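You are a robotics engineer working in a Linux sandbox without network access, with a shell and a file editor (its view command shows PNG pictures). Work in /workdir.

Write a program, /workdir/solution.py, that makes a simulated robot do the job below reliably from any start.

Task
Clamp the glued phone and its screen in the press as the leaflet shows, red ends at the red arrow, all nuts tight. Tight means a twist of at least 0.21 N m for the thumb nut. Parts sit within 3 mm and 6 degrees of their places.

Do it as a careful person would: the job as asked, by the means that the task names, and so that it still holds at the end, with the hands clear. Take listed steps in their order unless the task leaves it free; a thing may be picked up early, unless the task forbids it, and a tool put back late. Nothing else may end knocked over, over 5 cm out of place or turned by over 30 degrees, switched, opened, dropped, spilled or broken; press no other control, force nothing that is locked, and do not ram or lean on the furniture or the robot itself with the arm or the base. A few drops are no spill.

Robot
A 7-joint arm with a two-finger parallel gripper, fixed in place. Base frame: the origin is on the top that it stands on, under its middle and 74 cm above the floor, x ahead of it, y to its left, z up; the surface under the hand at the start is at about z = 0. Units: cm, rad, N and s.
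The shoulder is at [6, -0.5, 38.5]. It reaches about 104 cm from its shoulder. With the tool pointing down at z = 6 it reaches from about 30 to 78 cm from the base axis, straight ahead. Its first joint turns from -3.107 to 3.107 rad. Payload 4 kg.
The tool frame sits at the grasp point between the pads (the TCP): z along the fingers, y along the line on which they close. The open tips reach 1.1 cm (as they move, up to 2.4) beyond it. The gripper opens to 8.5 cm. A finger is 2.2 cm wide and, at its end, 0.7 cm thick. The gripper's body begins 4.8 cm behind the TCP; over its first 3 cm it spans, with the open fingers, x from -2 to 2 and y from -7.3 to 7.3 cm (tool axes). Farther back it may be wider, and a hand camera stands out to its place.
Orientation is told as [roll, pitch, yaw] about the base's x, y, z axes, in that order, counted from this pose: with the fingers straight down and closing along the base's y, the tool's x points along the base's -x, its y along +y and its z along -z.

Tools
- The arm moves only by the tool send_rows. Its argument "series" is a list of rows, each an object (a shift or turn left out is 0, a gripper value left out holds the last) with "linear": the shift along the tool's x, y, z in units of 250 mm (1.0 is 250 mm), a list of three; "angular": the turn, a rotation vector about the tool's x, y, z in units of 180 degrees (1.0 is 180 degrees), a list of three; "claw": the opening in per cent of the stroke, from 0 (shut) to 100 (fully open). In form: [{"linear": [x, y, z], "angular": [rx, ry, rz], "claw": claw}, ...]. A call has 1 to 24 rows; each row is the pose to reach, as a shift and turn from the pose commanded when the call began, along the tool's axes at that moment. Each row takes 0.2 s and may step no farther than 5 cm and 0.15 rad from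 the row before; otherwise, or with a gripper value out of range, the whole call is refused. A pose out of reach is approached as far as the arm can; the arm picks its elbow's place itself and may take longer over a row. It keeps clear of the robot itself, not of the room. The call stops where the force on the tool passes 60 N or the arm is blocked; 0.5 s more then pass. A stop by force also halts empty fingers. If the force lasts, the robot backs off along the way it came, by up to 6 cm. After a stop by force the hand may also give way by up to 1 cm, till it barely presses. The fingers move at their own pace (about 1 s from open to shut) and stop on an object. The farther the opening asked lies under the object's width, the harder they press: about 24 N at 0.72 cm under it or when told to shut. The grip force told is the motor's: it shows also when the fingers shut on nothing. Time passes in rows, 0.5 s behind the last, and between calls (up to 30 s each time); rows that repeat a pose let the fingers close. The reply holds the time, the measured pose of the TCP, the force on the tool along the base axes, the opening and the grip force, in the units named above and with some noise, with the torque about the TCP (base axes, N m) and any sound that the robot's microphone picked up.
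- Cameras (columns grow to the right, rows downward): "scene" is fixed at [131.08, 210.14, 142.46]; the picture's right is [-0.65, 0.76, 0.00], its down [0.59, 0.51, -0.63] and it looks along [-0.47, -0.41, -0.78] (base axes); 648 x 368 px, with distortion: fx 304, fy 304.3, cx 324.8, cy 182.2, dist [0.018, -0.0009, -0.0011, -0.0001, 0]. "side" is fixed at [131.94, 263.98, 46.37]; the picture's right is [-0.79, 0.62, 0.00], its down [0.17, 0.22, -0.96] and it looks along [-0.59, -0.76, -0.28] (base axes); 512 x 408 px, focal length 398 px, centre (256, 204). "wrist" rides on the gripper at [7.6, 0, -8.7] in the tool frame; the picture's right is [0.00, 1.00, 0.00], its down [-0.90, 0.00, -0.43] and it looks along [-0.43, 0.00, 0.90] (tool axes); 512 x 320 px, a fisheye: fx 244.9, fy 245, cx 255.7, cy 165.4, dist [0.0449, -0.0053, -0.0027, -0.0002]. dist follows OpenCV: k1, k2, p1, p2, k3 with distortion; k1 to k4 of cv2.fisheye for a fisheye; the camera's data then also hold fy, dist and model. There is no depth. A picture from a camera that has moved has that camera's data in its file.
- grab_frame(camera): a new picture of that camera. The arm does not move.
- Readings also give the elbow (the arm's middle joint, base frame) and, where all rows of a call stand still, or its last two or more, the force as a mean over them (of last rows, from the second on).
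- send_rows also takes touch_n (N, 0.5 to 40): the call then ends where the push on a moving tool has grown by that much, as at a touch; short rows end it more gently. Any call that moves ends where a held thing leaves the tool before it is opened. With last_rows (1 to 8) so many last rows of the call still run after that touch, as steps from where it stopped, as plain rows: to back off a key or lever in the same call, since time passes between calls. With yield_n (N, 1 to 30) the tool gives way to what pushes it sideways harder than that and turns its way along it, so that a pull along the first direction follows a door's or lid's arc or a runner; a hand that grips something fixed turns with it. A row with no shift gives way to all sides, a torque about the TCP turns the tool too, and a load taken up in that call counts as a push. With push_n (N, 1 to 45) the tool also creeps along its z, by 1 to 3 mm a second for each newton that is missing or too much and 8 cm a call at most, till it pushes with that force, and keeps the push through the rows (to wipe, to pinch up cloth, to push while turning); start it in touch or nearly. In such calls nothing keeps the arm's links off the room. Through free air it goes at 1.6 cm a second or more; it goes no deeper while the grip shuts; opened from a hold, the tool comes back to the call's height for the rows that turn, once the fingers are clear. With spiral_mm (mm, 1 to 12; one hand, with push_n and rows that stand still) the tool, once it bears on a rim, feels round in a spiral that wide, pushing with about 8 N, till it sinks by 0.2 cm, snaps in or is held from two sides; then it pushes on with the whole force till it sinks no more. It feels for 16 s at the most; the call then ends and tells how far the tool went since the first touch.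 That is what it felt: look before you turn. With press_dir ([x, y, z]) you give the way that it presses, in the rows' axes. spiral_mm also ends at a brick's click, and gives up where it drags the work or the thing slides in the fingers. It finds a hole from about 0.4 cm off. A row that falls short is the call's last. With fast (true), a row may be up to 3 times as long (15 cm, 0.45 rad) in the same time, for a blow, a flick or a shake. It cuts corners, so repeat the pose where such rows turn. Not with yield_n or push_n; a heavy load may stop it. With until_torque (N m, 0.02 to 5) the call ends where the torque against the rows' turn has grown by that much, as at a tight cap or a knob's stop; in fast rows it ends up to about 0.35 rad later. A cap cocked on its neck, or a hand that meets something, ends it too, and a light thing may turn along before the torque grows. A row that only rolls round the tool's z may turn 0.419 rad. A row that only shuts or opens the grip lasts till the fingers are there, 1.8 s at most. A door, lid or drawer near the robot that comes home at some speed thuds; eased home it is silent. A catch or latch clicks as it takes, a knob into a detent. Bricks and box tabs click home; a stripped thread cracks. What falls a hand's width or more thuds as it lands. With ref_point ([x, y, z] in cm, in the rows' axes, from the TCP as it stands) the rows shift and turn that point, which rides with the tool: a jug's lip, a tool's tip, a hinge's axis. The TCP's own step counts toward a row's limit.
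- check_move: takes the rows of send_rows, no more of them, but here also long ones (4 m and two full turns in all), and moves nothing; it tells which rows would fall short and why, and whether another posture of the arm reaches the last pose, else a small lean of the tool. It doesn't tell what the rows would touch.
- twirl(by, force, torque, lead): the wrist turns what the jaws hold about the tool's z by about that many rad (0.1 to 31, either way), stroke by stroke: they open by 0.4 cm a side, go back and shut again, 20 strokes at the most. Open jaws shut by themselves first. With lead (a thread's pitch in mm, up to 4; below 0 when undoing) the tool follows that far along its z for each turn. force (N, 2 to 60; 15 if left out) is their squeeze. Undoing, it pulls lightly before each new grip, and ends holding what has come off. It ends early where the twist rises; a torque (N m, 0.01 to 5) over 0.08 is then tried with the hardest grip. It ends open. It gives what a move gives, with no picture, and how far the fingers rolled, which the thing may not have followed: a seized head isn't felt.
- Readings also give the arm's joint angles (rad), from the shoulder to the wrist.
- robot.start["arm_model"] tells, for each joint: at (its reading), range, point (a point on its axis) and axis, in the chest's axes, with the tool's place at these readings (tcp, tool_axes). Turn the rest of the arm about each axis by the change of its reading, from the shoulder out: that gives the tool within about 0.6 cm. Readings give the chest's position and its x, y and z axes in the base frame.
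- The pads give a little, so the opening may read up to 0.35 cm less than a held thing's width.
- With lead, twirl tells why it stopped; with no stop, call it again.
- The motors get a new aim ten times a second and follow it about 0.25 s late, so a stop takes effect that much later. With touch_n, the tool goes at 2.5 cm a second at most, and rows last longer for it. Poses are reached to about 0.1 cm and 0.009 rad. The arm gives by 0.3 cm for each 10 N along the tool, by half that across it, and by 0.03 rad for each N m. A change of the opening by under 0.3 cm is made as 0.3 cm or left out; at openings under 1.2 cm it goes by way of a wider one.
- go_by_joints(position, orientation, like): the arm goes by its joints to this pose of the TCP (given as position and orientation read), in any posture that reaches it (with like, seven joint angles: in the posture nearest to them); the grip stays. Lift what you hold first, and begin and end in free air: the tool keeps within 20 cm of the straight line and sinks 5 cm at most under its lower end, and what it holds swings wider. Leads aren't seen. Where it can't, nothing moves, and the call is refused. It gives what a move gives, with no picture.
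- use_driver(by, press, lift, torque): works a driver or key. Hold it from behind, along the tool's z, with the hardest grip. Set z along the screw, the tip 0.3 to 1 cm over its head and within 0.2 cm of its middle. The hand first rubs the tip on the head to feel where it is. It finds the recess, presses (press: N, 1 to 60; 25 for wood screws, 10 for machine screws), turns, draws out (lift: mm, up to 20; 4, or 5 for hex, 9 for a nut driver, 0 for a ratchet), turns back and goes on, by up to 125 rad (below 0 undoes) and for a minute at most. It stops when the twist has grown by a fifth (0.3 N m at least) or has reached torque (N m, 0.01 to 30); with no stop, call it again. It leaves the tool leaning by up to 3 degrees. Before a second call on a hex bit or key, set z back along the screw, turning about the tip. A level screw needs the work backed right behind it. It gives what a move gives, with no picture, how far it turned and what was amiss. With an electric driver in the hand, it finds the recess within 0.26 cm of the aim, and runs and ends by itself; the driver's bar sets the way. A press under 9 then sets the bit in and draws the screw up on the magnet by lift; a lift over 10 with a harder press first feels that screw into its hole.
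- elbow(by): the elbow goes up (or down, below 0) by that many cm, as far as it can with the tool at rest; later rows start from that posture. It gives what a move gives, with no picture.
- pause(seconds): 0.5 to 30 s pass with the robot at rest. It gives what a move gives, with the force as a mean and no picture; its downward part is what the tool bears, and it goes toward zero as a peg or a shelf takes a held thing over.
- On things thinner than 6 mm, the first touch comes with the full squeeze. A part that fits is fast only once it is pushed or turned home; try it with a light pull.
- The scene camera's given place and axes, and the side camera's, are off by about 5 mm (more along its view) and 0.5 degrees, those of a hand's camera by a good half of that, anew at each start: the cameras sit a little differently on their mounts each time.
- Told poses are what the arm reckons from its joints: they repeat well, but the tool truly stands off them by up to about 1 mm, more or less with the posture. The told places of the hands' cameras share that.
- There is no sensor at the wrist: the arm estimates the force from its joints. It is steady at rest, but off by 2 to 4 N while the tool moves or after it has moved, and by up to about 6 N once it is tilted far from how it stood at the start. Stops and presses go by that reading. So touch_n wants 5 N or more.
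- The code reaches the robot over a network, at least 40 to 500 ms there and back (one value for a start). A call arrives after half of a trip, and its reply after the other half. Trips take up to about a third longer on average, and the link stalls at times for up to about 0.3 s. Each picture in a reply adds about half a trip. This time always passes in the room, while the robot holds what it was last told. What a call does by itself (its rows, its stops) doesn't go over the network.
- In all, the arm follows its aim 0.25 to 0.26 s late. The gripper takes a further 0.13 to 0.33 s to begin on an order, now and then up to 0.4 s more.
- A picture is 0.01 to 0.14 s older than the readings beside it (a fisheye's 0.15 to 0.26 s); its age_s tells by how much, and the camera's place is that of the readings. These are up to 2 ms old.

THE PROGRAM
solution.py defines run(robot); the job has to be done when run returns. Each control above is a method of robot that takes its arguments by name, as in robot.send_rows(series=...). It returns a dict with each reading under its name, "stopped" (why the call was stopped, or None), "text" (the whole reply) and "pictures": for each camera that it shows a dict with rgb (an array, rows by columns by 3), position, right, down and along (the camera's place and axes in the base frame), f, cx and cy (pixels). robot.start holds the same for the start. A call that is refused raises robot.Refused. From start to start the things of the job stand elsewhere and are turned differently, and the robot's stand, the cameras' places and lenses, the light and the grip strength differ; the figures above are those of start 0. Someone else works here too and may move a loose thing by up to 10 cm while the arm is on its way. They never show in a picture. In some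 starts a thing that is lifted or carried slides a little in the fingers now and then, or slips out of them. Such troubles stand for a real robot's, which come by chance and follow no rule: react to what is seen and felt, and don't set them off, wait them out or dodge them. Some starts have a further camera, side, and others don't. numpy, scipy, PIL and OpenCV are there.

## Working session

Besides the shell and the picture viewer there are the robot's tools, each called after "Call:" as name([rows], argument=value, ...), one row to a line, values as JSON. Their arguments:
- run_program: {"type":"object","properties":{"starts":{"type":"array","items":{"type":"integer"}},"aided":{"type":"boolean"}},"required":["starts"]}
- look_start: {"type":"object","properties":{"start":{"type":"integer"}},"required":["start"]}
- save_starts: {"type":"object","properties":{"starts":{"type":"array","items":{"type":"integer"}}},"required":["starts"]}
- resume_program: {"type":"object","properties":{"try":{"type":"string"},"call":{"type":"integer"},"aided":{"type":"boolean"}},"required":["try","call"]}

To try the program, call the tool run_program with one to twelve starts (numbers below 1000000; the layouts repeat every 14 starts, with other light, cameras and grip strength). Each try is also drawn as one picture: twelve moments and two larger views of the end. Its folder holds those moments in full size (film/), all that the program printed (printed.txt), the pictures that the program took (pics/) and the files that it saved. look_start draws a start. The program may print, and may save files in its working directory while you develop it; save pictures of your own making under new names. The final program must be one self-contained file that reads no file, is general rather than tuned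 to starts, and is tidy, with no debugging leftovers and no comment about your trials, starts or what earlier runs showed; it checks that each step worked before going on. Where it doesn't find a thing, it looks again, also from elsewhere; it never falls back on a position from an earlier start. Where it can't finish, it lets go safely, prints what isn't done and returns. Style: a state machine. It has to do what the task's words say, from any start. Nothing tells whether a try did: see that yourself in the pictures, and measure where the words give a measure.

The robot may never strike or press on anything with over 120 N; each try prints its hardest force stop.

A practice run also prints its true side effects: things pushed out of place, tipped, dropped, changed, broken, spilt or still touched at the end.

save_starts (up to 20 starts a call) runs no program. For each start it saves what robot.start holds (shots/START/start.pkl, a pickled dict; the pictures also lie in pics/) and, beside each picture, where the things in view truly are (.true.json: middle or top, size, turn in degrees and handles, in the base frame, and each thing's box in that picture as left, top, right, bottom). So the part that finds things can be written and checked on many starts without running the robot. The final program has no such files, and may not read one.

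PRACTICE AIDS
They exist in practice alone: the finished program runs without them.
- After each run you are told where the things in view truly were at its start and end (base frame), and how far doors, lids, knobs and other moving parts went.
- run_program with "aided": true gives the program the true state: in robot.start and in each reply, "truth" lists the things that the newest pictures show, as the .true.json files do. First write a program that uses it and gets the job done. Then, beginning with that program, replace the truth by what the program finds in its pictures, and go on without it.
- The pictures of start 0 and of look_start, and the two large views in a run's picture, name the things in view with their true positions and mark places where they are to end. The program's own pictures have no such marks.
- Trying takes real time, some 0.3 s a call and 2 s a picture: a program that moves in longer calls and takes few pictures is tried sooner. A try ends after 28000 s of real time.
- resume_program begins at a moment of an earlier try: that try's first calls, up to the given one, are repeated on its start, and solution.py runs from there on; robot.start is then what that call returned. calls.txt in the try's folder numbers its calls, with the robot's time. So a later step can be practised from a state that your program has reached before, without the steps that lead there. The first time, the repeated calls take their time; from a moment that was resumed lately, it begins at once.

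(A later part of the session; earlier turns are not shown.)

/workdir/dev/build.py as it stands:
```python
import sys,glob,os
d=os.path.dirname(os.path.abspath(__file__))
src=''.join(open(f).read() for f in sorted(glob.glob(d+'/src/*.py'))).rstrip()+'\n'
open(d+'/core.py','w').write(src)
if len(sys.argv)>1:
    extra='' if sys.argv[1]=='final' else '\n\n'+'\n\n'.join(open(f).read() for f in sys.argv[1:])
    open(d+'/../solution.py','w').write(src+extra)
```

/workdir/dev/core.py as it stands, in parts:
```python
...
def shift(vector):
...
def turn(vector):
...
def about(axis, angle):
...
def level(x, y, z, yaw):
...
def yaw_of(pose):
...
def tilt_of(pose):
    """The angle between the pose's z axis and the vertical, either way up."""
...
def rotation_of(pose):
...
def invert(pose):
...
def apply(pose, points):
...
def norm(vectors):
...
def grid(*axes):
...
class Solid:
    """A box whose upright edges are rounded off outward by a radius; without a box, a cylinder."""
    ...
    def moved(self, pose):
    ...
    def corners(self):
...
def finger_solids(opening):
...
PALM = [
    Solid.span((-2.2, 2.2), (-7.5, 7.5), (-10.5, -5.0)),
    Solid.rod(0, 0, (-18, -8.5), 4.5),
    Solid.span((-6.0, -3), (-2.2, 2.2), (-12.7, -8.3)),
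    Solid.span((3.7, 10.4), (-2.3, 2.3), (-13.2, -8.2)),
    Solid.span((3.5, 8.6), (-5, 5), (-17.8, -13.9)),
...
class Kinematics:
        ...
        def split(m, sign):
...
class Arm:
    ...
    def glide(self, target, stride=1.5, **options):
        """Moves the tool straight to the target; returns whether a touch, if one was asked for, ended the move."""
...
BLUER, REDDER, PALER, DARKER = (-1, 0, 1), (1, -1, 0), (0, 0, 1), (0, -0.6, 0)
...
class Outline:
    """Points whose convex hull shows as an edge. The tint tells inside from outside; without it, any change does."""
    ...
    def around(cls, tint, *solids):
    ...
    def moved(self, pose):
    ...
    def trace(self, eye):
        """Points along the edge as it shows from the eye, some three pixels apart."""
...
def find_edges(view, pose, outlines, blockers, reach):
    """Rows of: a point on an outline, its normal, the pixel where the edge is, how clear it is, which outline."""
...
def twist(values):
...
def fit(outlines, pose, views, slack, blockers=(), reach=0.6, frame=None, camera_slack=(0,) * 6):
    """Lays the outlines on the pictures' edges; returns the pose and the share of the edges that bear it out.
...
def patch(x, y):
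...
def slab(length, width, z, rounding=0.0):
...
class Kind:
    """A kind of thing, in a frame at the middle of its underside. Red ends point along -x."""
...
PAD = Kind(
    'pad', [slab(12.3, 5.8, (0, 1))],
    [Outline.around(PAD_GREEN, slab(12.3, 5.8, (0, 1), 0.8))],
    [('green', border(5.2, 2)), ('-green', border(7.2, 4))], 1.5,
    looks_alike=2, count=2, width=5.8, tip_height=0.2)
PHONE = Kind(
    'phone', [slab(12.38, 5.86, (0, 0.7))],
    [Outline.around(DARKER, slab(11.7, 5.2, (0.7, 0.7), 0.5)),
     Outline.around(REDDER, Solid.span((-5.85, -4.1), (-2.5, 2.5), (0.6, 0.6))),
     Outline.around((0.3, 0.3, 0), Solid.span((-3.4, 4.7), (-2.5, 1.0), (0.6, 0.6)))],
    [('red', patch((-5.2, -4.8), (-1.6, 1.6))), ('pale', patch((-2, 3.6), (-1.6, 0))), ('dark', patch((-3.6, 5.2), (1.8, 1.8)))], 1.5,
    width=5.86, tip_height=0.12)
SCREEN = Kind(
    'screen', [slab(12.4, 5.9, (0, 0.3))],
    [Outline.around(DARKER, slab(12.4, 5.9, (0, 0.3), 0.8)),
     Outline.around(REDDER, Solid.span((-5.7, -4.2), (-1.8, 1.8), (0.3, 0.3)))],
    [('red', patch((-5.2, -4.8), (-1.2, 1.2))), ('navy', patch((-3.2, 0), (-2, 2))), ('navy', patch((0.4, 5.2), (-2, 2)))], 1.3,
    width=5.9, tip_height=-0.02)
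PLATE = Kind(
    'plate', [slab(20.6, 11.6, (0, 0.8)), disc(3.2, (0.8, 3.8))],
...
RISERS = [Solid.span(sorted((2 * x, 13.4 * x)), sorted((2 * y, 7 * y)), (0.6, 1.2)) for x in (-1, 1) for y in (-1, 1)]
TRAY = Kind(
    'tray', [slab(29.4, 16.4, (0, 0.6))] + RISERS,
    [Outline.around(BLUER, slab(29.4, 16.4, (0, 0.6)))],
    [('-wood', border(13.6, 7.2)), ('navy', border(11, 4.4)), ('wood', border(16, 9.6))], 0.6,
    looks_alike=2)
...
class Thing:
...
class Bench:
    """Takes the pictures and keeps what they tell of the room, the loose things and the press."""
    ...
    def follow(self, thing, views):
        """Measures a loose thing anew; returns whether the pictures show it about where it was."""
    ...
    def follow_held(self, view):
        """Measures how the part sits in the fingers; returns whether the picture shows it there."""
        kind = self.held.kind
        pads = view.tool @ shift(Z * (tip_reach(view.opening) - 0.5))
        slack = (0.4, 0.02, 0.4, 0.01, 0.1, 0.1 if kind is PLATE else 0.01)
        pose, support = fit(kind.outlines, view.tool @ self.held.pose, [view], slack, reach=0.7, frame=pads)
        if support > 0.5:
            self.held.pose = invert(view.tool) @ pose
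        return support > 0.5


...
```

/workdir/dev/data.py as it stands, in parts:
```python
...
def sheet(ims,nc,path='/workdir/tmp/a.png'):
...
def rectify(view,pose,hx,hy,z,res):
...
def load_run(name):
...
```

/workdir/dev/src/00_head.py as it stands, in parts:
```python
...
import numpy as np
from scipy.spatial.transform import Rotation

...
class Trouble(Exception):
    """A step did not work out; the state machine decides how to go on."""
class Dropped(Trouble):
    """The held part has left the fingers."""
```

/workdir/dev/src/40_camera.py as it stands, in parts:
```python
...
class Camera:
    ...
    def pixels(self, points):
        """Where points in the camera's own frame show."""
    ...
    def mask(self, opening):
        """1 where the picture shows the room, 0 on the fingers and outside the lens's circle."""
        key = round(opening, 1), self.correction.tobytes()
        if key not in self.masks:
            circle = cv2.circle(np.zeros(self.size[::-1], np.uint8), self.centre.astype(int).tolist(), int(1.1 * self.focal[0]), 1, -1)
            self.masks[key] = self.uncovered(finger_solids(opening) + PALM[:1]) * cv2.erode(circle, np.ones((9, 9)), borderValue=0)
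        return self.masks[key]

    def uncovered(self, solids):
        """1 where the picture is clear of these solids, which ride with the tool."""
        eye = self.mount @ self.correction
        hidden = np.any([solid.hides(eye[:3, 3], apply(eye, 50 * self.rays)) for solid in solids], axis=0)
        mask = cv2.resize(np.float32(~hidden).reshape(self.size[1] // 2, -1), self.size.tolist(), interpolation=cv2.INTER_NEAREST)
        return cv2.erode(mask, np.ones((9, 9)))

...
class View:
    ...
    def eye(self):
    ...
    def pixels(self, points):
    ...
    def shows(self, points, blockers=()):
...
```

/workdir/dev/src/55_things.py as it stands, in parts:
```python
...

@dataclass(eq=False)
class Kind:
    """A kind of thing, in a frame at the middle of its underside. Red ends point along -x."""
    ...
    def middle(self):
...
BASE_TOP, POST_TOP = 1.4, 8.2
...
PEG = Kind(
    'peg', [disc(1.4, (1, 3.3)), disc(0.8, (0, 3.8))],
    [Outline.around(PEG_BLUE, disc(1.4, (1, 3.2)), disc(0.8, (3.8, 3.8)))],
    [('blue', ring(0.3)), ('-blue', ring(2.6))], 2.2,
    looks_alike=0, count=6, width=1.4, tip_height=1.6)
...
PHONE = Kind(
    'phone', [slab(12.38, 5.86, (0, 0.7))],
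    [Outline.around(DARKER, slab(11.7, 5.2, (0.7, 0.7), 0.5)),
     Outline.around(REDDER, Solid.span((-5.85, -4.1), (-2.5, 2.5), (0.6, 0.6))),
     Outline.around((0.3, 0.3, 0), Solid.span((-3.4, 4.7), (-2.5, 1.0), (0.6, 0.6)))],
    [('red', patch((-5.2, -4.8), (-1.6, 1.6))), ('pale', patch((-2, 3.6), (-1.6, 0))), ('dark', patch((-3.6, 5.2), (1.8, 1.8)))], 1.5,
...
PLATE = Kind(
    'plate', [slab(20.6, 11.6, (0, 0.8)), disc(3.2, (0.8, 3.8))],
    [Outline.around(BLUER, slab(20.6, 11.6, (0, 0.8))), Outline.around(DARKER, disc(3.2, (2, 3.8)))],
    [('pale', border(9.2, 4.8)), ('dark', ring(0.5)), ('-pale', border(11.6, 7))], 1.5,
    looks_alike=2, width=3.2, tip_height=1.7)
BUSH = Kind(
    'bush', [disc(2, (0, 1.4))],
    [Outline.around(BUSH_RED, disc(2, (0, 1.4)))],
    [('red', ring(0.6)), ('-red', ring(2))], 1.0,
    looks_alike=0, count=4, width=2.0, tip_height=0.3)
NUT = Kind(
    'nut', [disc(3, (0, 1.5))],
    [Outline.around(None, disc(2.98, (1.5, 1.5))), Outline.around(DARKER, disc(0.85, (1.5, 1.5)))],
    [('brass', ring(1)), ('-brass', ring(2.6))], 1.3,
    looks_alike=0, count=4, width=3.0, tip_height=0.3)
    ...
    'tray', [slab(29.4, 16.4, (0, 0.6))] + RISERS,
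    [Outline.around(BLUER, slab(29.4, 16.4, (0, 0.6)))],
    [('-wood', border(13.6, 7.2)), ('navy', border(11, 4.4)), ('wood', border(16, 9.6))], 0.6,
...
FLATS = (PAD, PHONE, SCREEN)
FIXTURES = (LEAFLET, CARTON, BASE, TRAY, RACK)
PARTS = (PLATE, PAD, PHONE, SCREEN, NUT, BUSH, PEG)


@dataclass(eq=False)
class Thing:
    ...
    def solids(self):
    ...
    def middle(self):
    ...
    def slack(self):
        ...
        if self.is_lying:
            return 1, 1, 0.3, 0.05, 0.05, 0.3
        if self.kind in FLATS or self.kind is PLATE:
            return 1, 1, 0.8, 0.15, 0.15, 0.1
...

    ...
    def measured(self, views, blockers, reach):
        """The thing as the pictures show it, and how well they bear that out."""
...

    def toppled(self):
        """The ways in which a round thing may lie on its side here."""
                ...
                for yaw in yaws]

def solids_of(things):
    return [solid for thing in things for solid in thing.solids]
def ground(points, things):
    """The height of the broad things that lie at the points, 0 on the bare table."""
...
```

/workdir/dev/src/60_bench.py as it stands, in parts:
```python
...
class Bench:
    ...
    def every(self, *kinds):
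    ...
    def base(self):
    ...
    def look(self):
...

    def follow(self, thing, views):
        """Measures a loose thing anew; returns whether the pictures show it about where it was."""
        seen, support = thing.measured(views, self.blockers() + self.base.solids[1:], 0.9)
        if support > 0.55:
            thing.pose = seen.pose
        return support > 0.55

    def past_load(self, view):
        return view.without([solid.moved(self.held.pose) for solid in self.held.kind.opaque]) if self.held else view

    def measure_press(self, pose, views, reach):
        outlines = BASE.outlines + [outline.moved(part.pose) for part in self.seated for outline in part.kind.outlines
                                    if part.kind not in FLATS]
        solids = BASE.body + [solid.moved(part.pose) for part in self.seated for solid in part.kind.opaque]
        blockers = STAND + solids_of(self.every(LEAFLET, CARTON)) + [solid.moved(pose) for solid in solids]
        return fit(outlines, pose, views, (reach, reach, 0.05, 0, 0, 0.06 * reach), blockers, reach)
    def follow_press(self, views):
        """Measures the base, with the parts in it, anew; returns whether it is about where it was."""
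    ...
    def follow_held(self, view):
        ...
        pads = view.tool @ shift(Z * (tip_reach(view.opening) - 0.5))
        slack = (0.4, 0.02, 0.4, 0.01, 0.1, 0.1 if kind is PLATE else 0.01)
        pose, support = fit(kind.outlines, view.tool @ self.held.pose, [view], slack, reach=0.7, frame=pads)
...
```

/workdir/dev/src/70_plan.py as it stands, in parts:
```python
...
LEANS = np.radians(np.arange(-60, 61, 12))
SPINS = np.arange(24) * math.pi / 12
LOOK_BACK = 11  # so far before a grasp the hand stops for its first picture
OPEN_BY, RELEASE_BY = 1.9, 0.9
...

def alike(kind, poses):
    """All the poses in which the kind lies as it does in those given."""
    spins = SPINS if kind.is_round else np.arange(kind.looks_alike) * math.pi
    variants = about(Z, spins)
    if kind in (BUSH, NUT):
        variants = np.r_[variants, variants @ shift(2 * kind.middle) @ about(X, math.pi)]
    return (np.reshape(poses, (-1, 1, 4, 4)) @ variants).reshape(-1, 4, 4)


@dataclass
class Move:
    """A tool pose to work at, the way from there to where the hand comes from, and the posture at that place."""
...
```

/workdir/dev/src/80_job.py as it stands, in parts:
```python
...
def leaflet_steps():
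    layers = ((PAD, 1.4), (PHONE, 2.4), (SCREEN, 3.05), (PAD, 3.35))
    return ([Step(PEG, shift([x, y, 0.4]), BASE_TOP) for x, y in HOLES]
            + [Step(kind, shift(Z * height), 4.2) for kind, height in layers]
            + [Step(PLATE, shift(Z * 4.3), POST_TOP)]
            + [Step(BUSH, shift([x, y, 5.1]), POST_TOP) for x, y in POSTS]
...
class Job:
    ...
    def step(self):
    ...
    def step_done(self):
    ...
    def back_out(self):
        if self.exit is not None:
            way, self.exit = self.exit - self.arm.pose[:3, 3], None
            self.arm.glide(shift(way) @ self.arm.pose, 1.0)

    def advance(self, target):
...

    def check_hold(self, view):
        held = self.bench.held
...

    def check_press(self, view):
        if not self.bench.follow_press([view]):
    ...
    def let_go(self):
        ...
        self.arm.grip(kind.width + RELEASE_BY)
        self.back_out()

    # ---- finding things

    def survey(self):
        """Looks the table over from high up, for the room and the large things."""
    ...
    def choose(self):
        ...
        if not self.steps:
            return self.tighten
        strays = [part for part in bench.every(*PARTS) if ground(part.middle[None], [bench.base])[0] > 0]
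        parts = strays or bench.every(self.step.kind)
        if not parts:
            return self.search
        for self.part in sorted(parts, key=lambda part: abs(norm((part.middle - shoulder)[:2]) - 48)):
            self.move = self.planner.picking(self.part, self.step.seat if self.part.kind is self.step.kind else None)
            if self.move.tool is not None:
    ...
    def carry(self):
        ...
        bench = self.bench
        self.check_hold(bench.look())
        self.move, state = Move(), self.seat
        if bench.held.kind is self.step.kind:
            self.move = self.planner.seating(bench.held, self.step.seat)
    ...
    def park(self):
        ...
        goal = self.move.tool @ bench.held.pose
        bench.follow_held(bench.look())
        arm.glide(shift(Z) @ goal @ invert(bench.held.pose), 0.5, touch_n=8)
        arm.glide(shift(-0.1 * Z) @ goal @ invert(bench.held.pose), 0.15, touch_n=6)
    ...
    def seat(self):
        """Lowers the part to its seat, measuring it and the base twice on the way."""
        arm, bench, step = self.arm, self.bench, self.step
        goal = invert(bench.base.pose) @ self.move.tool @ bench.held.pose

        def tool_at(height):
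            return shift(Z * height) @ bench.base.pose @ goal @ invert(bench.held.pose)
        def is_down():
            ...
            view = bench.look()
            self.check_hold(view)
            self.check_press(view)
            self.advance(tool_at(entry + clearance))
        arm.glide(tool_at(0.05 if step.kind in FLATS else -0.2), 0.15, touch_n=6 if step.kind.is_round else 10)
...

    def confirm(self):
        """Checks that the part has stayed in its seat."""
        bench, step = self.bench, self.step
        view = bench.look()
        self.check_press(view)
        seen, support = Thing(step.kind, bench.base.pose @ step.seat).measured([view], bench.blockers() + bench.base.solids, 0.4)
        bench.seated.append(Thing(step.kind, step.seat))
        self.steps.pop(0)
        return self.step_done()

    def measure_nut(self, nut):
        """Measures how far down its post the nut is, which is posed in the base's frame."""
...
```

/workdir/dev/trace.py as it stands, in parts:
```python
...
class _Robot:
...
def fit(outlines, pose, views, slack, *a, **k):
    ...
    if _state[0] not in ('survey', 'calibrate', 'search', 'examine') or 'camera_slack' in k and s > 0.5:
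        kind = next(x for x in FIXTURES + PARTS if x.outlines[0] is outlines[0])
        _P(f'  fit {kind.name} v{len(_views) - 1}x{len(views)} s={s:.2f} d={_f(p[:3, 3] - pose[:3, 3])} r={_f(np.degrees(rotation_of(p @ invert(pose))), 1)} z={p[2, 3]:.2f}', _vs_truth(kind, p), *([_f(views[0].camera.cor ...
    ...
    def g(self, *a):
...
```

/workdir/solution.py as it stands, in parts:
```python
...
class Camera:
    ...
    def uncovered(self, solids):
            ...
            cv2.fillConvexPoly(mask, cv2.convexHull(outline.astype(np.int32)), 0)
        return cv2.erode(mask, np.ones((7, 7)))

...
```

View /workdir/tmp/a.png

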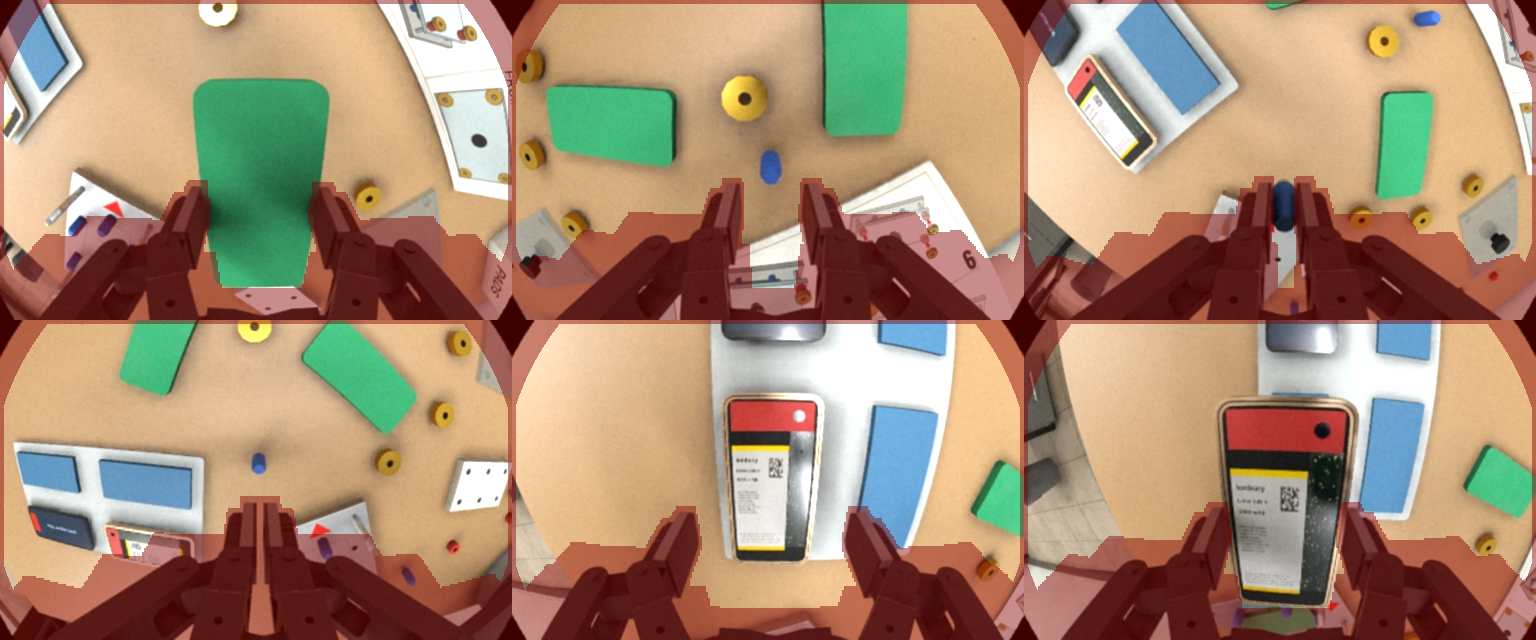

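```bash
cd /workdir && python3 - <<'EOF'
p='dev/src/40_camera.py'; s=open(p).read()
s=s.replace("""            self.masks[key] = self.uncovered(finger_solids(opening) + PALM[:1]) * cv2.erode(circle, np.ones((9, 9)), borderValue=0)
""","""            hand = finger_solids(opening) + [PALM[0].moved(shift([-0.4, 0, -0.1]))]
            self.masks[key] = self.uncovered(hand) * cv2.erode(circle, np.ones((9, 9)), borderValue=0)
""").replace("return cv2.erode(mask, np.ones((9, 9)))","return cv2.erode(mask, np.ones((7, 7)))")
open(p,'w').write(s)
EOF
python3 dev/build.py; cat > tmp/m.py <<'EOF'
from data import *
from scipy.optimize import least_squares
cam,views=load_run('014')
def refine(make,p0,groups,prior):
    """groups: list of (views,pose,slack6)"""
    p=np.array(p0,float); poses=[g[1] for g in groups]
    for it,span in enumerate((0.5,0.3,0.15,0.1,0.08)):
        data=[]
        for gi,(vs,_,sl) in enumerate(groups):
            for v in vs:
                rows=find_edges(v,poses[gi],make(p),[],span); rows=rows[rows[:,7]>0.3]; data.append((gi,v,rows))
        def res(x):
            ol=make(x[:len(p)]); out=[]
            for gi,v,rows in data:
                d=x[len(p)+6*gi:][:6]; P=groups[gi][1]@twist(d*groups[gi][2])
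                for k,o in enumerate(ol):
                    r=rows[rows[:,8]==k]
                    if not len(r): continue
                    pts=apply(P,o.points); hull=cv2.convexHull(((pts-v.eye[:3,3])@v.eye[:3,:3])[:,:2].astype(np.float32)/((pts-v.eye[:3,3])@v.eye[:3,2])[:,None].astype(np.float32),returnPoints=False).ravel()
                    L=pts[np.r_[hull,hull[0]]]; dense=np.concatenate([np.linspace(a,b,8,endpoint=False) for a,b in zip(L,L[1:])]+[L[:1]]); q=v.pixels(dense)
                    a,b=q[:-1],q[1:]; e=b-a; t=np.clip(((r[:,None,5:7]-a)*e).sum(-1)/((e*e).sum(-1)+1e-9),0,1); dd=a+t[...,None]*e-r[:,None,5:7]; j=norm(dd).argmin(1)
                    out.append((dd[np.arange(len(r)),j]*r[:,3:5]).sum(1))
            return np.concatenate(out+[(x[:len(p)]-p0)/prior,x[len(p):]])
        x0=np.r_[p,np.zeros(6*len(groups))] if it==0 else x
        x=least_squares(res,x0,loss='cauchy',f_scale=0.4,diff_step=None,x_scale=0.1,jac='3-point',max_nfev=12).x; p=x[:len(p)]
        poses=[g[1]@twist(x[len(p)+6*i:][:6]*g[2]) for i,g in enumerate(groups)]
    print(np.round(p,3),'med res',np.median(np.abs(res(x))),[ (np.round(x[len(p)+6*i:][:6]*g[2],3)).tolist() for i,g in enumerate(groups)])
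def rect(x0,x1,y0,y1,z,tint,r=0): return Outline.around(tint,Solid.span((x0+r,x1-r),(y0+r,y1-r),(z,z),r))
def near(pose,ids,d=40): return [views[i] for i in ids if views[i].shows(apply(pose,[[-6,0,0],[6,0,0]])).all() and norm(views[i].eye[:3,3]-pose[:3,3])<d]
A=level(63.85,40.15,1.17,math.radians(-144)); B=level(42.35,27.07,2.37,math.radians(156)); sl=np.array([.1,.1,.02,.002,.002,.02])
va=near(A,range(0,49)); print(len(va))
mk=lambda p:[rect(-p[0],p[0],-p[1],p[1],p[2],DARKER,0.55),rect(p[3],p[4],-p[5],p[5],p[6],REDDER,0.1),rect(p[7],p[8],p[9],p[10],p[11],(0.3,0.3,0))]
H=views[49].tool@views[50].held.pose
refine(mk,[5.83,2.5,.7,-5.8,-4,2.46,.6,-3.15,4.75,-2.43,1.03,.6],[(va,A,sl),([views[53]],B,sl),([views[49]],H,np.array([.3,.3,.3,.1,.1,.02]))],0.3)
S=level(76.35,49.17,1.17,math.radians(-144)); vs=near(S,range(0,60),45); print(len(vs)); S2=level(-.55,-24.65,0,math.radians(110)); v2=near(S2,range(75,len(views)),40)[:9]; print(len(v2))
mk=lambda p:[Outline.around(DARKER,slab(2*p[0],2*p[1],(0,p[2]),p[3])),rect(p[4],p[5],-p[6],p[6],p[7],REDDER)]
refine(mk,[6.19,2.93,.25,.8,-5.9,-4.5,1.69,.25],[(vs,S,sl),(v2,S2,sl),([views[60]],views[60].tool@views[60].held.pose,np.array([.3,.3,.3,.1,.1,.02]))],0.3)
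EOF
./py tmp/m.py
```

```text
11
[ 5.797  2.517  0.7   -5.818 -4.004  2.445  0.595 -3.165  4.719 -2.412
  1.006  0.616] med res 0.44297931900915033 [[-0.001, 0.0, 0.0, -0.0, -0.0, -0.0], [-0.004, 0.004, -0.01, -0.0, 0.001, 0.0], [-0.044, -0.038, -0.009, -0.009, 0.019, 0.004]]
7
9
[ 6.182  2.931  0.244  0.798 -5.86  -4.542  1.664  0.259] med res 0.2607166280162451 [[0.0, 0.001, -0.0, 0.0, 0.0, 0.0], [-0.0, -0.0, 0.0, 0.0, 0.0, 0.0], [0.031, 0.014, 0.168, 0.009, 0.012, 0.0]]
```

```bash
cd /workdir && python3 - <<'EOF'
p='dev/src/55_things.py'; s=open(p).read()
a=s.index("PHONE = Kind("); b=s.index("PLATE = Kind(")
s=s[:a]+'''PHONE = Kind(
    'phone', [slab(12.38, 5.86, (0, 0.7))],
    [Outline.around(DARKER, slab(11.62, 5.04, (0.7, 0.7), 0.55)),
     Outline.around(REDDER, Solid.span((-5.81, -4), (-2.45, 2.45), (0.6, 0.6))),
     Outline.around((0.3, 0.3, 0), Solid.span((-3.16, 4.73), (-2.42, 1.01), (0.6, 0.6)))],
    [('red', patch((-5.2, -4.8), (-1.6, 1.6))), ('pale', patch((-2, 3.6), (-1.6, 0))), ('dark', patch((5.2, 5.2), (-2, 2)))], 1.5,
    width=5.86, tip_height=0.12)
SCREEN = Kind(
    'screen', [slab(12.38, 5.86, (0, 0.25))],
    [Outline.around(DARKER, slab(12.38, 5.86, (0, 0.25), 0.8)),
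     Outline.around(REDDER, Solid.span((-5.88, -4.52), (-1.67, 1.67), (0.25, 0.25)))],
    [('red', patch((-5.4, -5), (-1.2, 1.2))), ('navy', patch((-3.2, 0), (-2, 2))), ('navy', patch((0.4, 5.2), (-2, 2)))], 1.3,
    width=5.86, tip_height=-0.06)
'''+s[b:]
s=s.replace("('dark', patch((5.2, 5.2), (-2, 2)))], 1.5","('dark', patch((-3.6, 5.2), (1.8, 1.8)))], 1.5")
open(p,'w').write(s)
p='dev/src/60_bench.py'; s=open(p).read()
s=s.replace("""        pose, support = fit(kind.outlines, view.tool @ self.held.pose,""","""        squash = np.diag([1, view.opening / kind.width if kind is PAD else 1, 1, 1])
        outlines = [outline.moved(squash) for outline in kind.outlines]
        pose, support = fit(outlines, view.tool @ self.held.pose,""")
open(p,'w').write(s)
p='dev/trace.py'; s=open(p).read()
s=s.replace("if x.outlines[0] is outlines[0])","if x.outlines[0].tint is outlines[0].tint and x.outlines[0].points.shape == outlines[0].points.shape and np.allclose(x.outlines[0].points[:, ::2], outlines[0].points[:, ::2]))")
open(p,'w').write(s)
EOF
python3 dev/build.py; cat >> dev/data.py <<'EOF'
NAMES = {'base': 'press base', 'peg': 'stop peg', 'pad': 'silicone pad', 'phone': 'glued phone', 'screen': 'new screen', 'plate': 'clear press plate', 'bush': 'spring bush', 'nut': 'thumb nut'}
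HT = dict(base=8.2, peg=3.8, pad=1, phone=.7, screen=.25, plate=3.8, bush=1.4, nut=1.5)
def f(v,n=2): return np.round(np.asarray(v,float),n).tolist()
def vs_truth(v,kind,pose):
    ts=[t for t in v.truth or [] if t['name']==NAMES.get(kind.name)]
    if not ts: return f'tilt {math.degrees(tilt_of(pose)):.1f} z {pose[2,3]:.2f}'
    c=apply(pose,[[0,0,HT[kind.name]/2]])[0]; t=min(ts,key=lambda t:norm(c-t['centre']))
    return f"err {f(c-t['centre'])} yaw {0 if kind.is_round else (math.degrees(yaw_of(pose))-t['yaw']+90)%180-90:.1f} tilt {math.degrees(tilt_of(pose)):.1f}/{t['tilt']} z {pose[2,3]:.2f}"
def bench_at(cam,v):
    b=Bench.__new__(Bench); b.camera=cam; b.things=[Thing(t.kind,t.pose) for t in v.things]; b.seated=v.seated; b.held=v.held and Thing(v.held.kind,v.held.pose); b.walls=[]; b.table=Solid.span((-40,110),(-80,90),(0,0)); return b
EOF
cat > tmp/e.py <<'EOF'
from data import *
import core
cam,views=load_run(sys.argv[1]); kinds=sys.argv[2].split(','); last=[0]
_fit=core.fit
def fit2(*a,**k):
    p,s=_fit(*a,**k); last[0]=s; return p,s
core.fit=fit2
for i,v in enumerate(views):
    if len(sys.argv)>3 and i not in eval(sys.argv[3]): continue
    b=bench_at(cam,v)
    if v.held and v.held.kind.name in kinds and v.state not in('search',):
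        b.follow_held(v); print(i,v.state,v.held.kind.name,f's={last[0]:.2f}',vs_truth(v,v.held.kind,v.tool@b.held.pose),'inhand',f(b.held.pose[:3,3]))
    elif v.state=='take' and v.part.kind.name in kinds:
        b.follow(v.part,[v]); print(i,v.state,v.part.kind.name,f's={last[0]:.2f}',vs_truth(v,v.part.kind,v.part.pose))
        if views[i-1].state=='take': b.follow(v.part,[views[i-1],v]); print('   x2',f's={last[0]:.2f}',vs_truth(v,v.part.kind,v.part.pose))
EOF
./py tmp/e.py 014 pad,phone,screen
```

```text
40 take pad s=1.00 err [-0.07, 0.07, -0.1] yaw -0.0 tilt 0.2/0 z -0.10
41 take pad s=0.99 err [-0.06, 0.06, -0.06] yaw -0.0 tilt 0.4/0 z -0.06
   x2 s=0.99 err [-0.05, 0.06, -0.03] yaw -0.0 tilt 0.4/0 z -0.03
42 carry pad s=1.00 err [-0.08, 0.02, -0.03] yaw -0.1 tilt 0.2/0 z 10.77 inhand [-0.03, -0.02, 2.18]
43 seat pad s=1.00 err [-0.06, 0.1, -0.06] yaw 0.4 tilt 0.1/0 z 10.14 inhand [-0.01, 0.0, 2.21]
44 seat pad s=0.91 err [0.0, 0.08, -0.1] yaw 0.5 tilt 0.5/1 z 5.50 inhand [-0.0, -0.01, 2.22]
45 seat pad s=0.75 err [-0.05, 0.07, -0.07] yaw 0.7 tilt 0.1/0 z 1.83 inhand [-0.03, -0.01, 2.19]
47 take phone s=0.95 err [-0.04, 0.06, -0.01] yaw -0.1 tilt 2.2/0 z 1.24
48 take phone s=0.94 err [-0.12, 0.04, 0.04] yaw -0.2 tilt 0.9/0 z 1.29
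   x2 s=0.90 err [-0.07, 0.06, 0.12] yaw -0.2 tilt 2.6/0 z 1.37
49 carry phone s=0.63 err [-0.12, -0.02, -0.11] yaw -0.4 tilt 5.5/0 z 12.25 inhand [0.06, -0.03, 1.93]
50 seat phone s=0.65 err [-0.12, 0.06, -0.02] yaw -0.6 tilt 0.6/6 z 9.93 inhand [0.01, -0.01, 1.9]
51 seat phone s=0.66 err [-0.1, 0.13, -0.05] yaw -0.6 tilt 0.2/5 z 5.30 inhand [-0.01, -0.01, 1.91]
52 seat phone s=0.67 err [-0.11, 0.06, -0.03] yaw -0.6 tilt 0.4/5 z 2.62 inhand [0.02, -0.01, 1.88]
54 take screen s=0.75 err [-0.07, 0.12, 0.05] yaw 0.0 tilt 1.7/0 z 1.23
58 take screen s=0.77 err [-0.09, 0.07, 0.08] yaw -0.1 tilt 1.8/0 z 1.26
59 take screen s=0.90 err [-0.04, 0.12, 0.08] yaw -0.0 tilt 1.9/0 z 1.26
   x2 s=0.84 err [-0.07, 0.09, 0.06] yaw -0.0 tilt 1.7/0 z 1.23
60 carry screen s=0.97 err [0.05, 0.05, 0.1] yaw 0.0 tilt 2.3/0 z 11.87 inhand [-0.4, -0.01, 1.99]
61 examine screen s=0.72 err [-0.05, -0.02, -0.08] yaw 0.0 tilt 11.2/11 z 11.80 inhand [-0.52, -0.01, 2.15]
62 examine screen s=0.71 err [-0.11, 0.04, 0.18] yaw 1.0 tilt 8.8/11 z 21.76 inhand [-0.44, -0.01, 1.93]
63 examine screen s=0.81 err [-0.07, 0.1, 0.02] yaw 0.1 tilt 10.3/11 z 11.90 inhand [-0.45, -0.01, 2.08]
64 carry screen s=0.82 err [0.02, 0.1, -0.01] yaw 0.0 tilt 10.4/11 z 11.87 inhand [-0.45, -0.01, 2.09]
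```

```bash
cd /workdir && cat > tmp/r.py <<'EOF'
from data import *
cam,views=load_run('014'); ims=[]
T=[t for t in views[0].things if t.kind is TRAY][0]; print(f(T.pose[:3,3]),np.degrees(yaw_of(T.pose)))
ol=TRAY.outlines+[Outline.around(BLUER,r) for r in RISERS]
P,s=fit(ol,T.pose,[views[i] for i in (58,60,61,62,63)],(1,1,.05,0,0,.1),reach=0.8); print(f(P[:3,3]),np.degrees(yaw_of(P)),s)
for i,z in ((62,1.2),(62,.6),(63,1.2),(63,.6),(58,1.2),(58,.6)):
    v=views[i]; im=np.clip(rectify(v,P,16,9,z,0.04),0,255).astype(np.uint8).copy()
    for so in (RISERS if z>1 else TRAY.body[:1]):
        c=so.corners(); cv2.rectangle(im,(int(400+c[0,0]*25),int(225-c[0,1]*25)),(int(400+c[-1,0]*25),int(225-c[-1,1]*25)),(255,0,255),1)
    ims.append(im)
sheet(ims,2)
EOF
./py tmp/r.py
```

```text
[72.66, 41.07, 0.01] -144.17134282709452
[72.67, 41.09, -0.01] -144.16119008194988 0.4201502201584301
```

View /workdir/tmp/a.png

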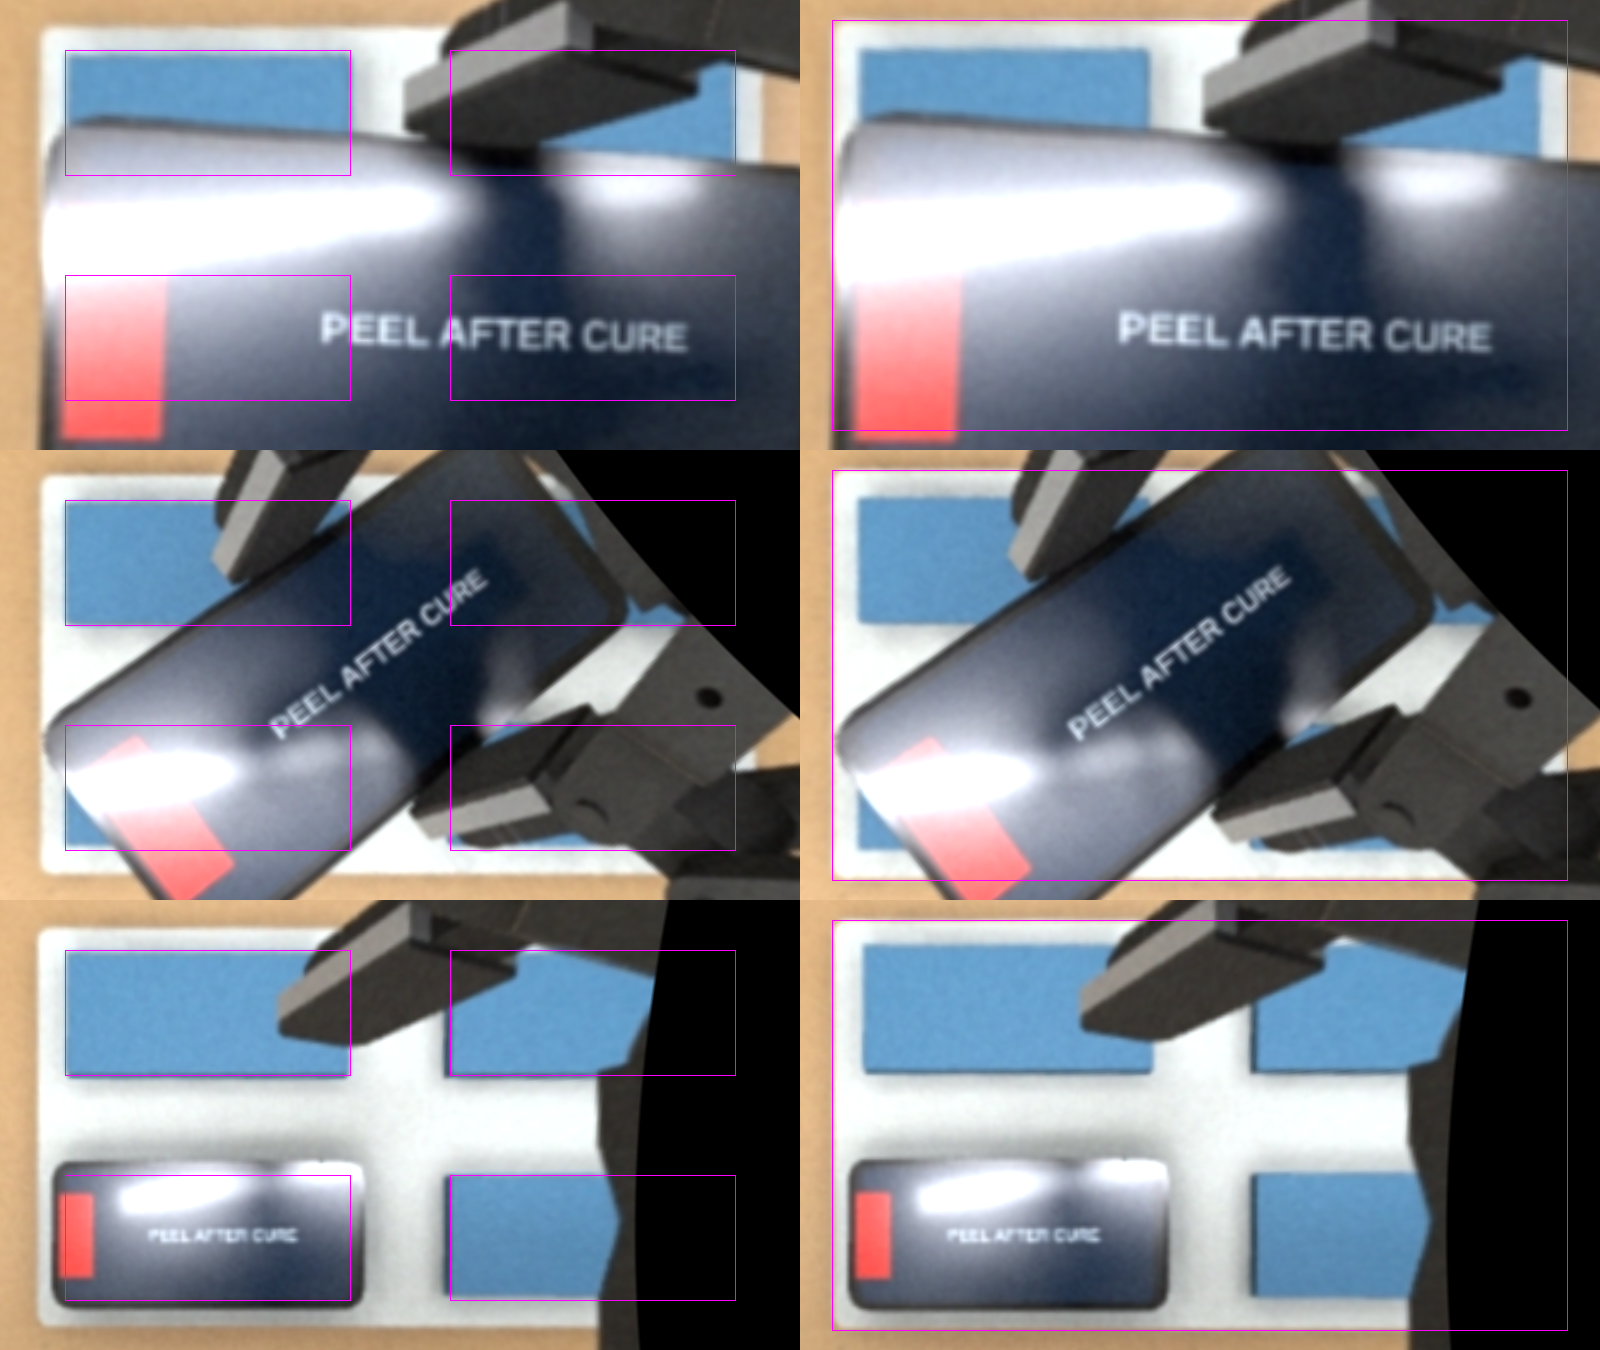

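```bash
cd /workdir && python3 - <<'EOF'
p='dev/src/00_head.py'; s=open(p).read()
s=s.replace("from scipy.spatial.transform","from scipy.optimize import linprog\nfrom scipy.spatial.transform"); open(p,'w').write(s)

p='dev/src/55_things.py'; s=open(p).read()
s=s.replace('''    def toppled(self):''','''    def resting(self, beneath):
        """The pose in which a flat thing would come to rest here, on what is beneath it."""
        stance = level(*self.pose[:2, 3], 0, yaw_of(self.pose))
        spots = grid(*(np.linspace(0.1 - half, half - 0.1, 41) for half in self.kind.body[0].half[:2]), [1])
        slope_x, slope_y, height = linprog(Z, -spots, -ground(apply(stance, spots), beneath), bounds=(None, None)).x
        return stance @ shift(height * Z) @ turn([slope_y, -slope_x, 0])

    def lies_at(self, pose):
        """Whether the thing lies as it would in that pose."""
        off = self.middle - Thing(self.kind, pose).middle
        turns = rotation_of(invert(alike(self.kind, pose)) @ self.pose) * (1, 1, not self.kind.is_round)
        return norm(off[:2]) < 0.27 and abs(off[2]) < 0.35 and norm(turns).min() < 0.07

    def toppled(self):''')
s=s.replace('''def solids_of(things):''','''def alike(kind, poses):
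    """All the poses in which the kind lies as it does in those given."""
    variants = about(Z, SPINS if kind.is_round else np.arange(kind.looks_alike) * math.pi)
    if kind in (BUSH, NUT):
        variants = np.r_[variants, variants @ shift(2 * kind.middle) @ about(X, math.pi)]
    return (np.reshape(poses, (-1, 1, 4, 4)) @ variants).reshape(-1, 4, 4)


def solids_of(things):''')
s=s.replace("PARTS = (PLATE, PAD, PHONE, SCREEN, NUT, BUSH, PEG)\n","PARTS = (PLATE, PAD, PHONE, SCREEN, NUT, BUSH, PEG)\nSPINS = np.arange(24) * math.pi / 12\n")
s=s.replace("if self.kind in FLATS or self.kind is PLATE:","if self.kind in FLATS + (PLATE,):")
s=s.replace("[Outline.around(BLUER, slab(29.4, 16.4, (0, 0.6)))],","[Outline.around(BLUER, slab(29.4, 16.4, (0, 0.6)))],")
open(p,'w').write(s)

p='dev/src/70_plan.py'; s=open(p).read()
a=s.index('def alike('); b=s.index('@dataclass\nclass Move')
s=s[:a]+s[b:]; s=s.replace("SPINS = np.arange(24) * math.pi / 12\n",""); open(p,'w').write(s)

p='dev/src/60_bench.py'; s=open(p).read()
a=s.index('    def follow(self'); b=s.index('    def past_load(')
s=s[:a]+'''    def follow(self, thing, views):
        """Measures a loose thing anew; returns whether the pictures show it about where it was."""
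        blockers = self.blockers() + self.base.solids[1:]
        seen, support = thing.measured(views, blockers, 0.9)
        if support < 0.55:
            return False
        thing.pose = seen.pose
        if not thing.kind.is_round:
            beneath = [other for other in self.things + self.stack if other.middle[2] < thing.middle[2]]
            pose, other = fit(thing.kind.outlines, thing.resting(beneath), views, (0.3, 0.3, 0.04, 0.002, 0.002, 0.03), blockers, 0.4)
            if other > support - 0.12:
                thing.pose = pose
        return True

'''+s[b:]
s=s.replace("slack = (0.4, 0.02, 0.4, 0.01, 0.1, 0.1 if kind is PLATE else 0.01)","slack = (0.4, 0.02, 0.4, 0.01, 0.1, 0.1 if kind is PLATE else 0.01)")
open(p,'w').write(s)

p='dev/src/80_job.py'; s=open(p).read()
s=s.replace('''            way, self.exit = self.exit - self.arm.pose[:3, 3], None
            self.arm.glide(shift(way) @ self.arm.pose, 1.0)
''','''            self.arm.glide(shift(self.exit - self.arm.pose[:3, 3]) @ self.arm.pose, 1.0)
        self.exit = None
''')
s=s.replace('''        self.back_out()
        return self.search if''','''        try:
            self.back_out()
        finally:
            self.exit = None
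        return self.search if''')
a=s.index('    def check_hold('); b=s.index('    def check_press(')
s=s[:a]+'''    def sees_hold(self, view):
        """Whether the picture shows how the part sits in the fingers."""
        kind = self.bench.held.kind
        if self.arm.opening < kind.width - 0.6:
            raise Dropped(f'the {kind.name} has left the fingers')
        return self.bench.follow_held(view)

'''+s[b:]
s=s.replace('''        self.check_hold(bench.look())
        self.move, state = Move(), self.seat
        if bench.held.kind is self.step.kind:''','''        self.move, state = Move(), self.seat
        if self.sees_hold(bench.look()) and bench.held.kind is self.step.kind:''')
s=s.replace("        bench.follow_held(bench.look())\n","        self.sees_hold(bench.look())\n")
s=s.replace('''            self.check_hold(view)
            self.check_press(view)
''','''            if not self.sees_hold(view) or norm(bench.held.middle - planned) > 0.4:
                self.back_out()
                return self.carry
            self.check_press(view)
''')
s=s.replace('''        goal = invert(bench.base.pose) @ self.move.tool @ bench.held.pose

        def tool_at''','''        goal, planned = invert(bench.base.pose) @ self.move.tool @ bench.held.pose, bench.held.middle

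        def tool_at''')
s=s.replace("        self.check_hold(bench.look())\n        if not is_down():","        self.sees_hold(bench.look())\n        if not is_down():")
a=s.index('    def confirm('); b=s.index('    def measure_nut(')
s=s[:a]+'''    def confirm(self):
        """Checks that the part has stayed in its seat."""
        bench, view = self.bench, self.bench.look()
        bench.follow_press([view])
        part = Thing(self.step.kind, bench.base.pose @ self.step.seat)
        bench.things.append(part)
        if not (bench.follow(part, [view]) and part.lies_at(bench.base.pose @ self.step.seat)):
            raise Trouble(f'the {part.kind.name} does not show in its seat')
        return self.choose

'''+s[b:]
s=s.replace('''            return self.tighten
        strays''','''            return self.tighten
        for part in bench.every(self.step.kind):
            if part.kind is not NUT and part.lies_at(bench.base.pose @ self.step.seat):
                bench.things.remove(part)
                bench.seated.append(Thing(part.kind, self.steps.pop(0).seat))
                return self.step_done()
        strays''')
s=s.replace("layers = ((PAD, 1.4), (PHONE, 2.4), (SCREEN, 3.05), (PAD, 3.35))","layers = ((PAD, 1.4), (PHONE, 2.4), (SCREEN, 3.1), (PAD, 3.35))").replace("Z * 4.3), POST_TOP)","Z * 4.35), POST_TOP)").replace("y, 5.1]","y, 5.15]")
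open(p,'w').write(s)
EOF
python3 dev/build.py; ./py tmp/e.py 014 pad,phone,screen "[40,41,47,48,54,58,59]"; ./res 014_start0 304
```

```text
40 take pad s=0.45 err [-0.07, 0.07, -0.1] yaw -0.0 tilt 0.2/0 z -0.10
41 take pad s=0.48 err [-0.06, 0.06, -0.06] yaw -0.0 tilt 0.4/0 z -0.06
   x2 s=0.47 err [-0.05, 0.06, -0.03] yaw -0.0 tilt 0.4/0 z -0.03
47 take phone s=0.80 err [-0.04, 0.06, -0.01] yaw -0.1 tilt 2.2/0 z 1.24
48 take phone s=0.77 err [-0.12, 0.04, 0.04] yaw -0.2 tilt 0.9/0 z 1.29
   x2 s=0.87 err [-0.05, 0.08, 0.27] yaw -0.1 tilt 0.0/0 z 1.52
54 take screen s=0.75 err [-0.1, 0.09, 0.14] yaw -0.1 tilt 0.0/0 z 1.31
58 take screen s=0.77 err [-0.09, 0.06, 0.09] yaw -0.1 tilt 0.0/0 z 1.26
59 take screen s=0.89 err [-0.06, 0.09, 0.18] yaw 0.1 tilt 0.0/0 z 1.36
   x2 s=0.83 err [-0.08, 0.07, 0.19] yaw -0.0 tilt 0.0/0 z 1.36
```

Call:
resume_program(try="014_start0", call=304, aided=true)

```text
start 0: the program ran to its end; ended at 978 s after 237 calls; force stops 0; side effects: gp screen is still touched; picture: runs/015_start0/film.png
truly, at the start (base frame, cm): press base middle [42.2, 27.0, 4.1], turned 155.0 degrees; silicone pad middle [77.2, 18.4, 0.5], turned -71.0 degrees; glued phone middle [63.9, 40.1, 1.6], turned -144.0 degrees; new screen middle [76.4, 49.1, 1.3], turned -144.0 degrees; silicone pad middle [59.8, 8.4, 0.5], turned -173.0 degrees; clear press plate middle [44.6, -15.0, 1.9], turned -143.0 degrees; stop peg middle [27.4, -3.6, 1.9], turned -179.0 degrees; stop peg middle [58.7, -7.5, 1.9], turned -164.0 degrees; stop peg middle [32.8, 19.2, 1.9], turned -171.0 degrees; stop peg middle [61.5, 21.9, 1.9], turned -136.0 degrees; stop peg middle [73.2, 8.9, 1.9], turned -46.0 degrees; stop peg middle [32.6, -7.8,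 1.9], turned 136.0 degrees; spring bush middle [31.5, -24.8, 0.7], turned 8.0 degrees; spring bush middle [28.7, 10.7, 0.7], turned -165.0 degrees; spring bush middle [21.4, -2.2, 0.7], turned 137.0 degrees; spring bush middle [28.8, -15.8, 0.7], turned -162.0 degrees
truly, at the end (base frame, cm): press base middle [42.2, 27.0, 4.1], turned 155.0 degrees; silicone pad middle [77.2, 18.4, 0.5], turned -71.0 degrees; glued phone middle [42.7, 27.2, 3.5], turned 155.0 degrees; new screen middle [44.0, -24.9, 33.1], turned 88.0 degrees; silicone pad middle [42.5, 27.1, 2.7], turned 156.0 degrees; clear press plate middle [44.6, -15.0, 1.9], turned -143.0 degrees; spring bush middle [31.5, -24.8, 0.7], turned 8.0 degrees; spring bush middle [21.4, -2.2, 0.7], turned 137.0 degrees; spring bush middle [28.8, -15.8, 0.7], turned -162.0 degrees; thumb nut middle [70.5, 12.8, 0.8], turned 120.0 degrees; pad carton middle [43.5, -46.3, 4.5], turned -141.0 degrees; stop stand middle [36.1, 2.1, 0.8], turned -135.0 degrees
Setback: there is no free way for the arm.
Setback: the screen does not go down to its seat.
Setback: the screen does not go down to its seat.
Setback: the screen does not go down to its seat.
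Setback: the screen does not go down to its seat.
Setback: there is no place to set the screen down.
Setback: there is no place to set the screen down.
Setback: there is no place to set the screen down.
Not done: screen, pad, plate, bush, bush, bush, bush, nut, nut, nut, nut, tightening the nuts
```

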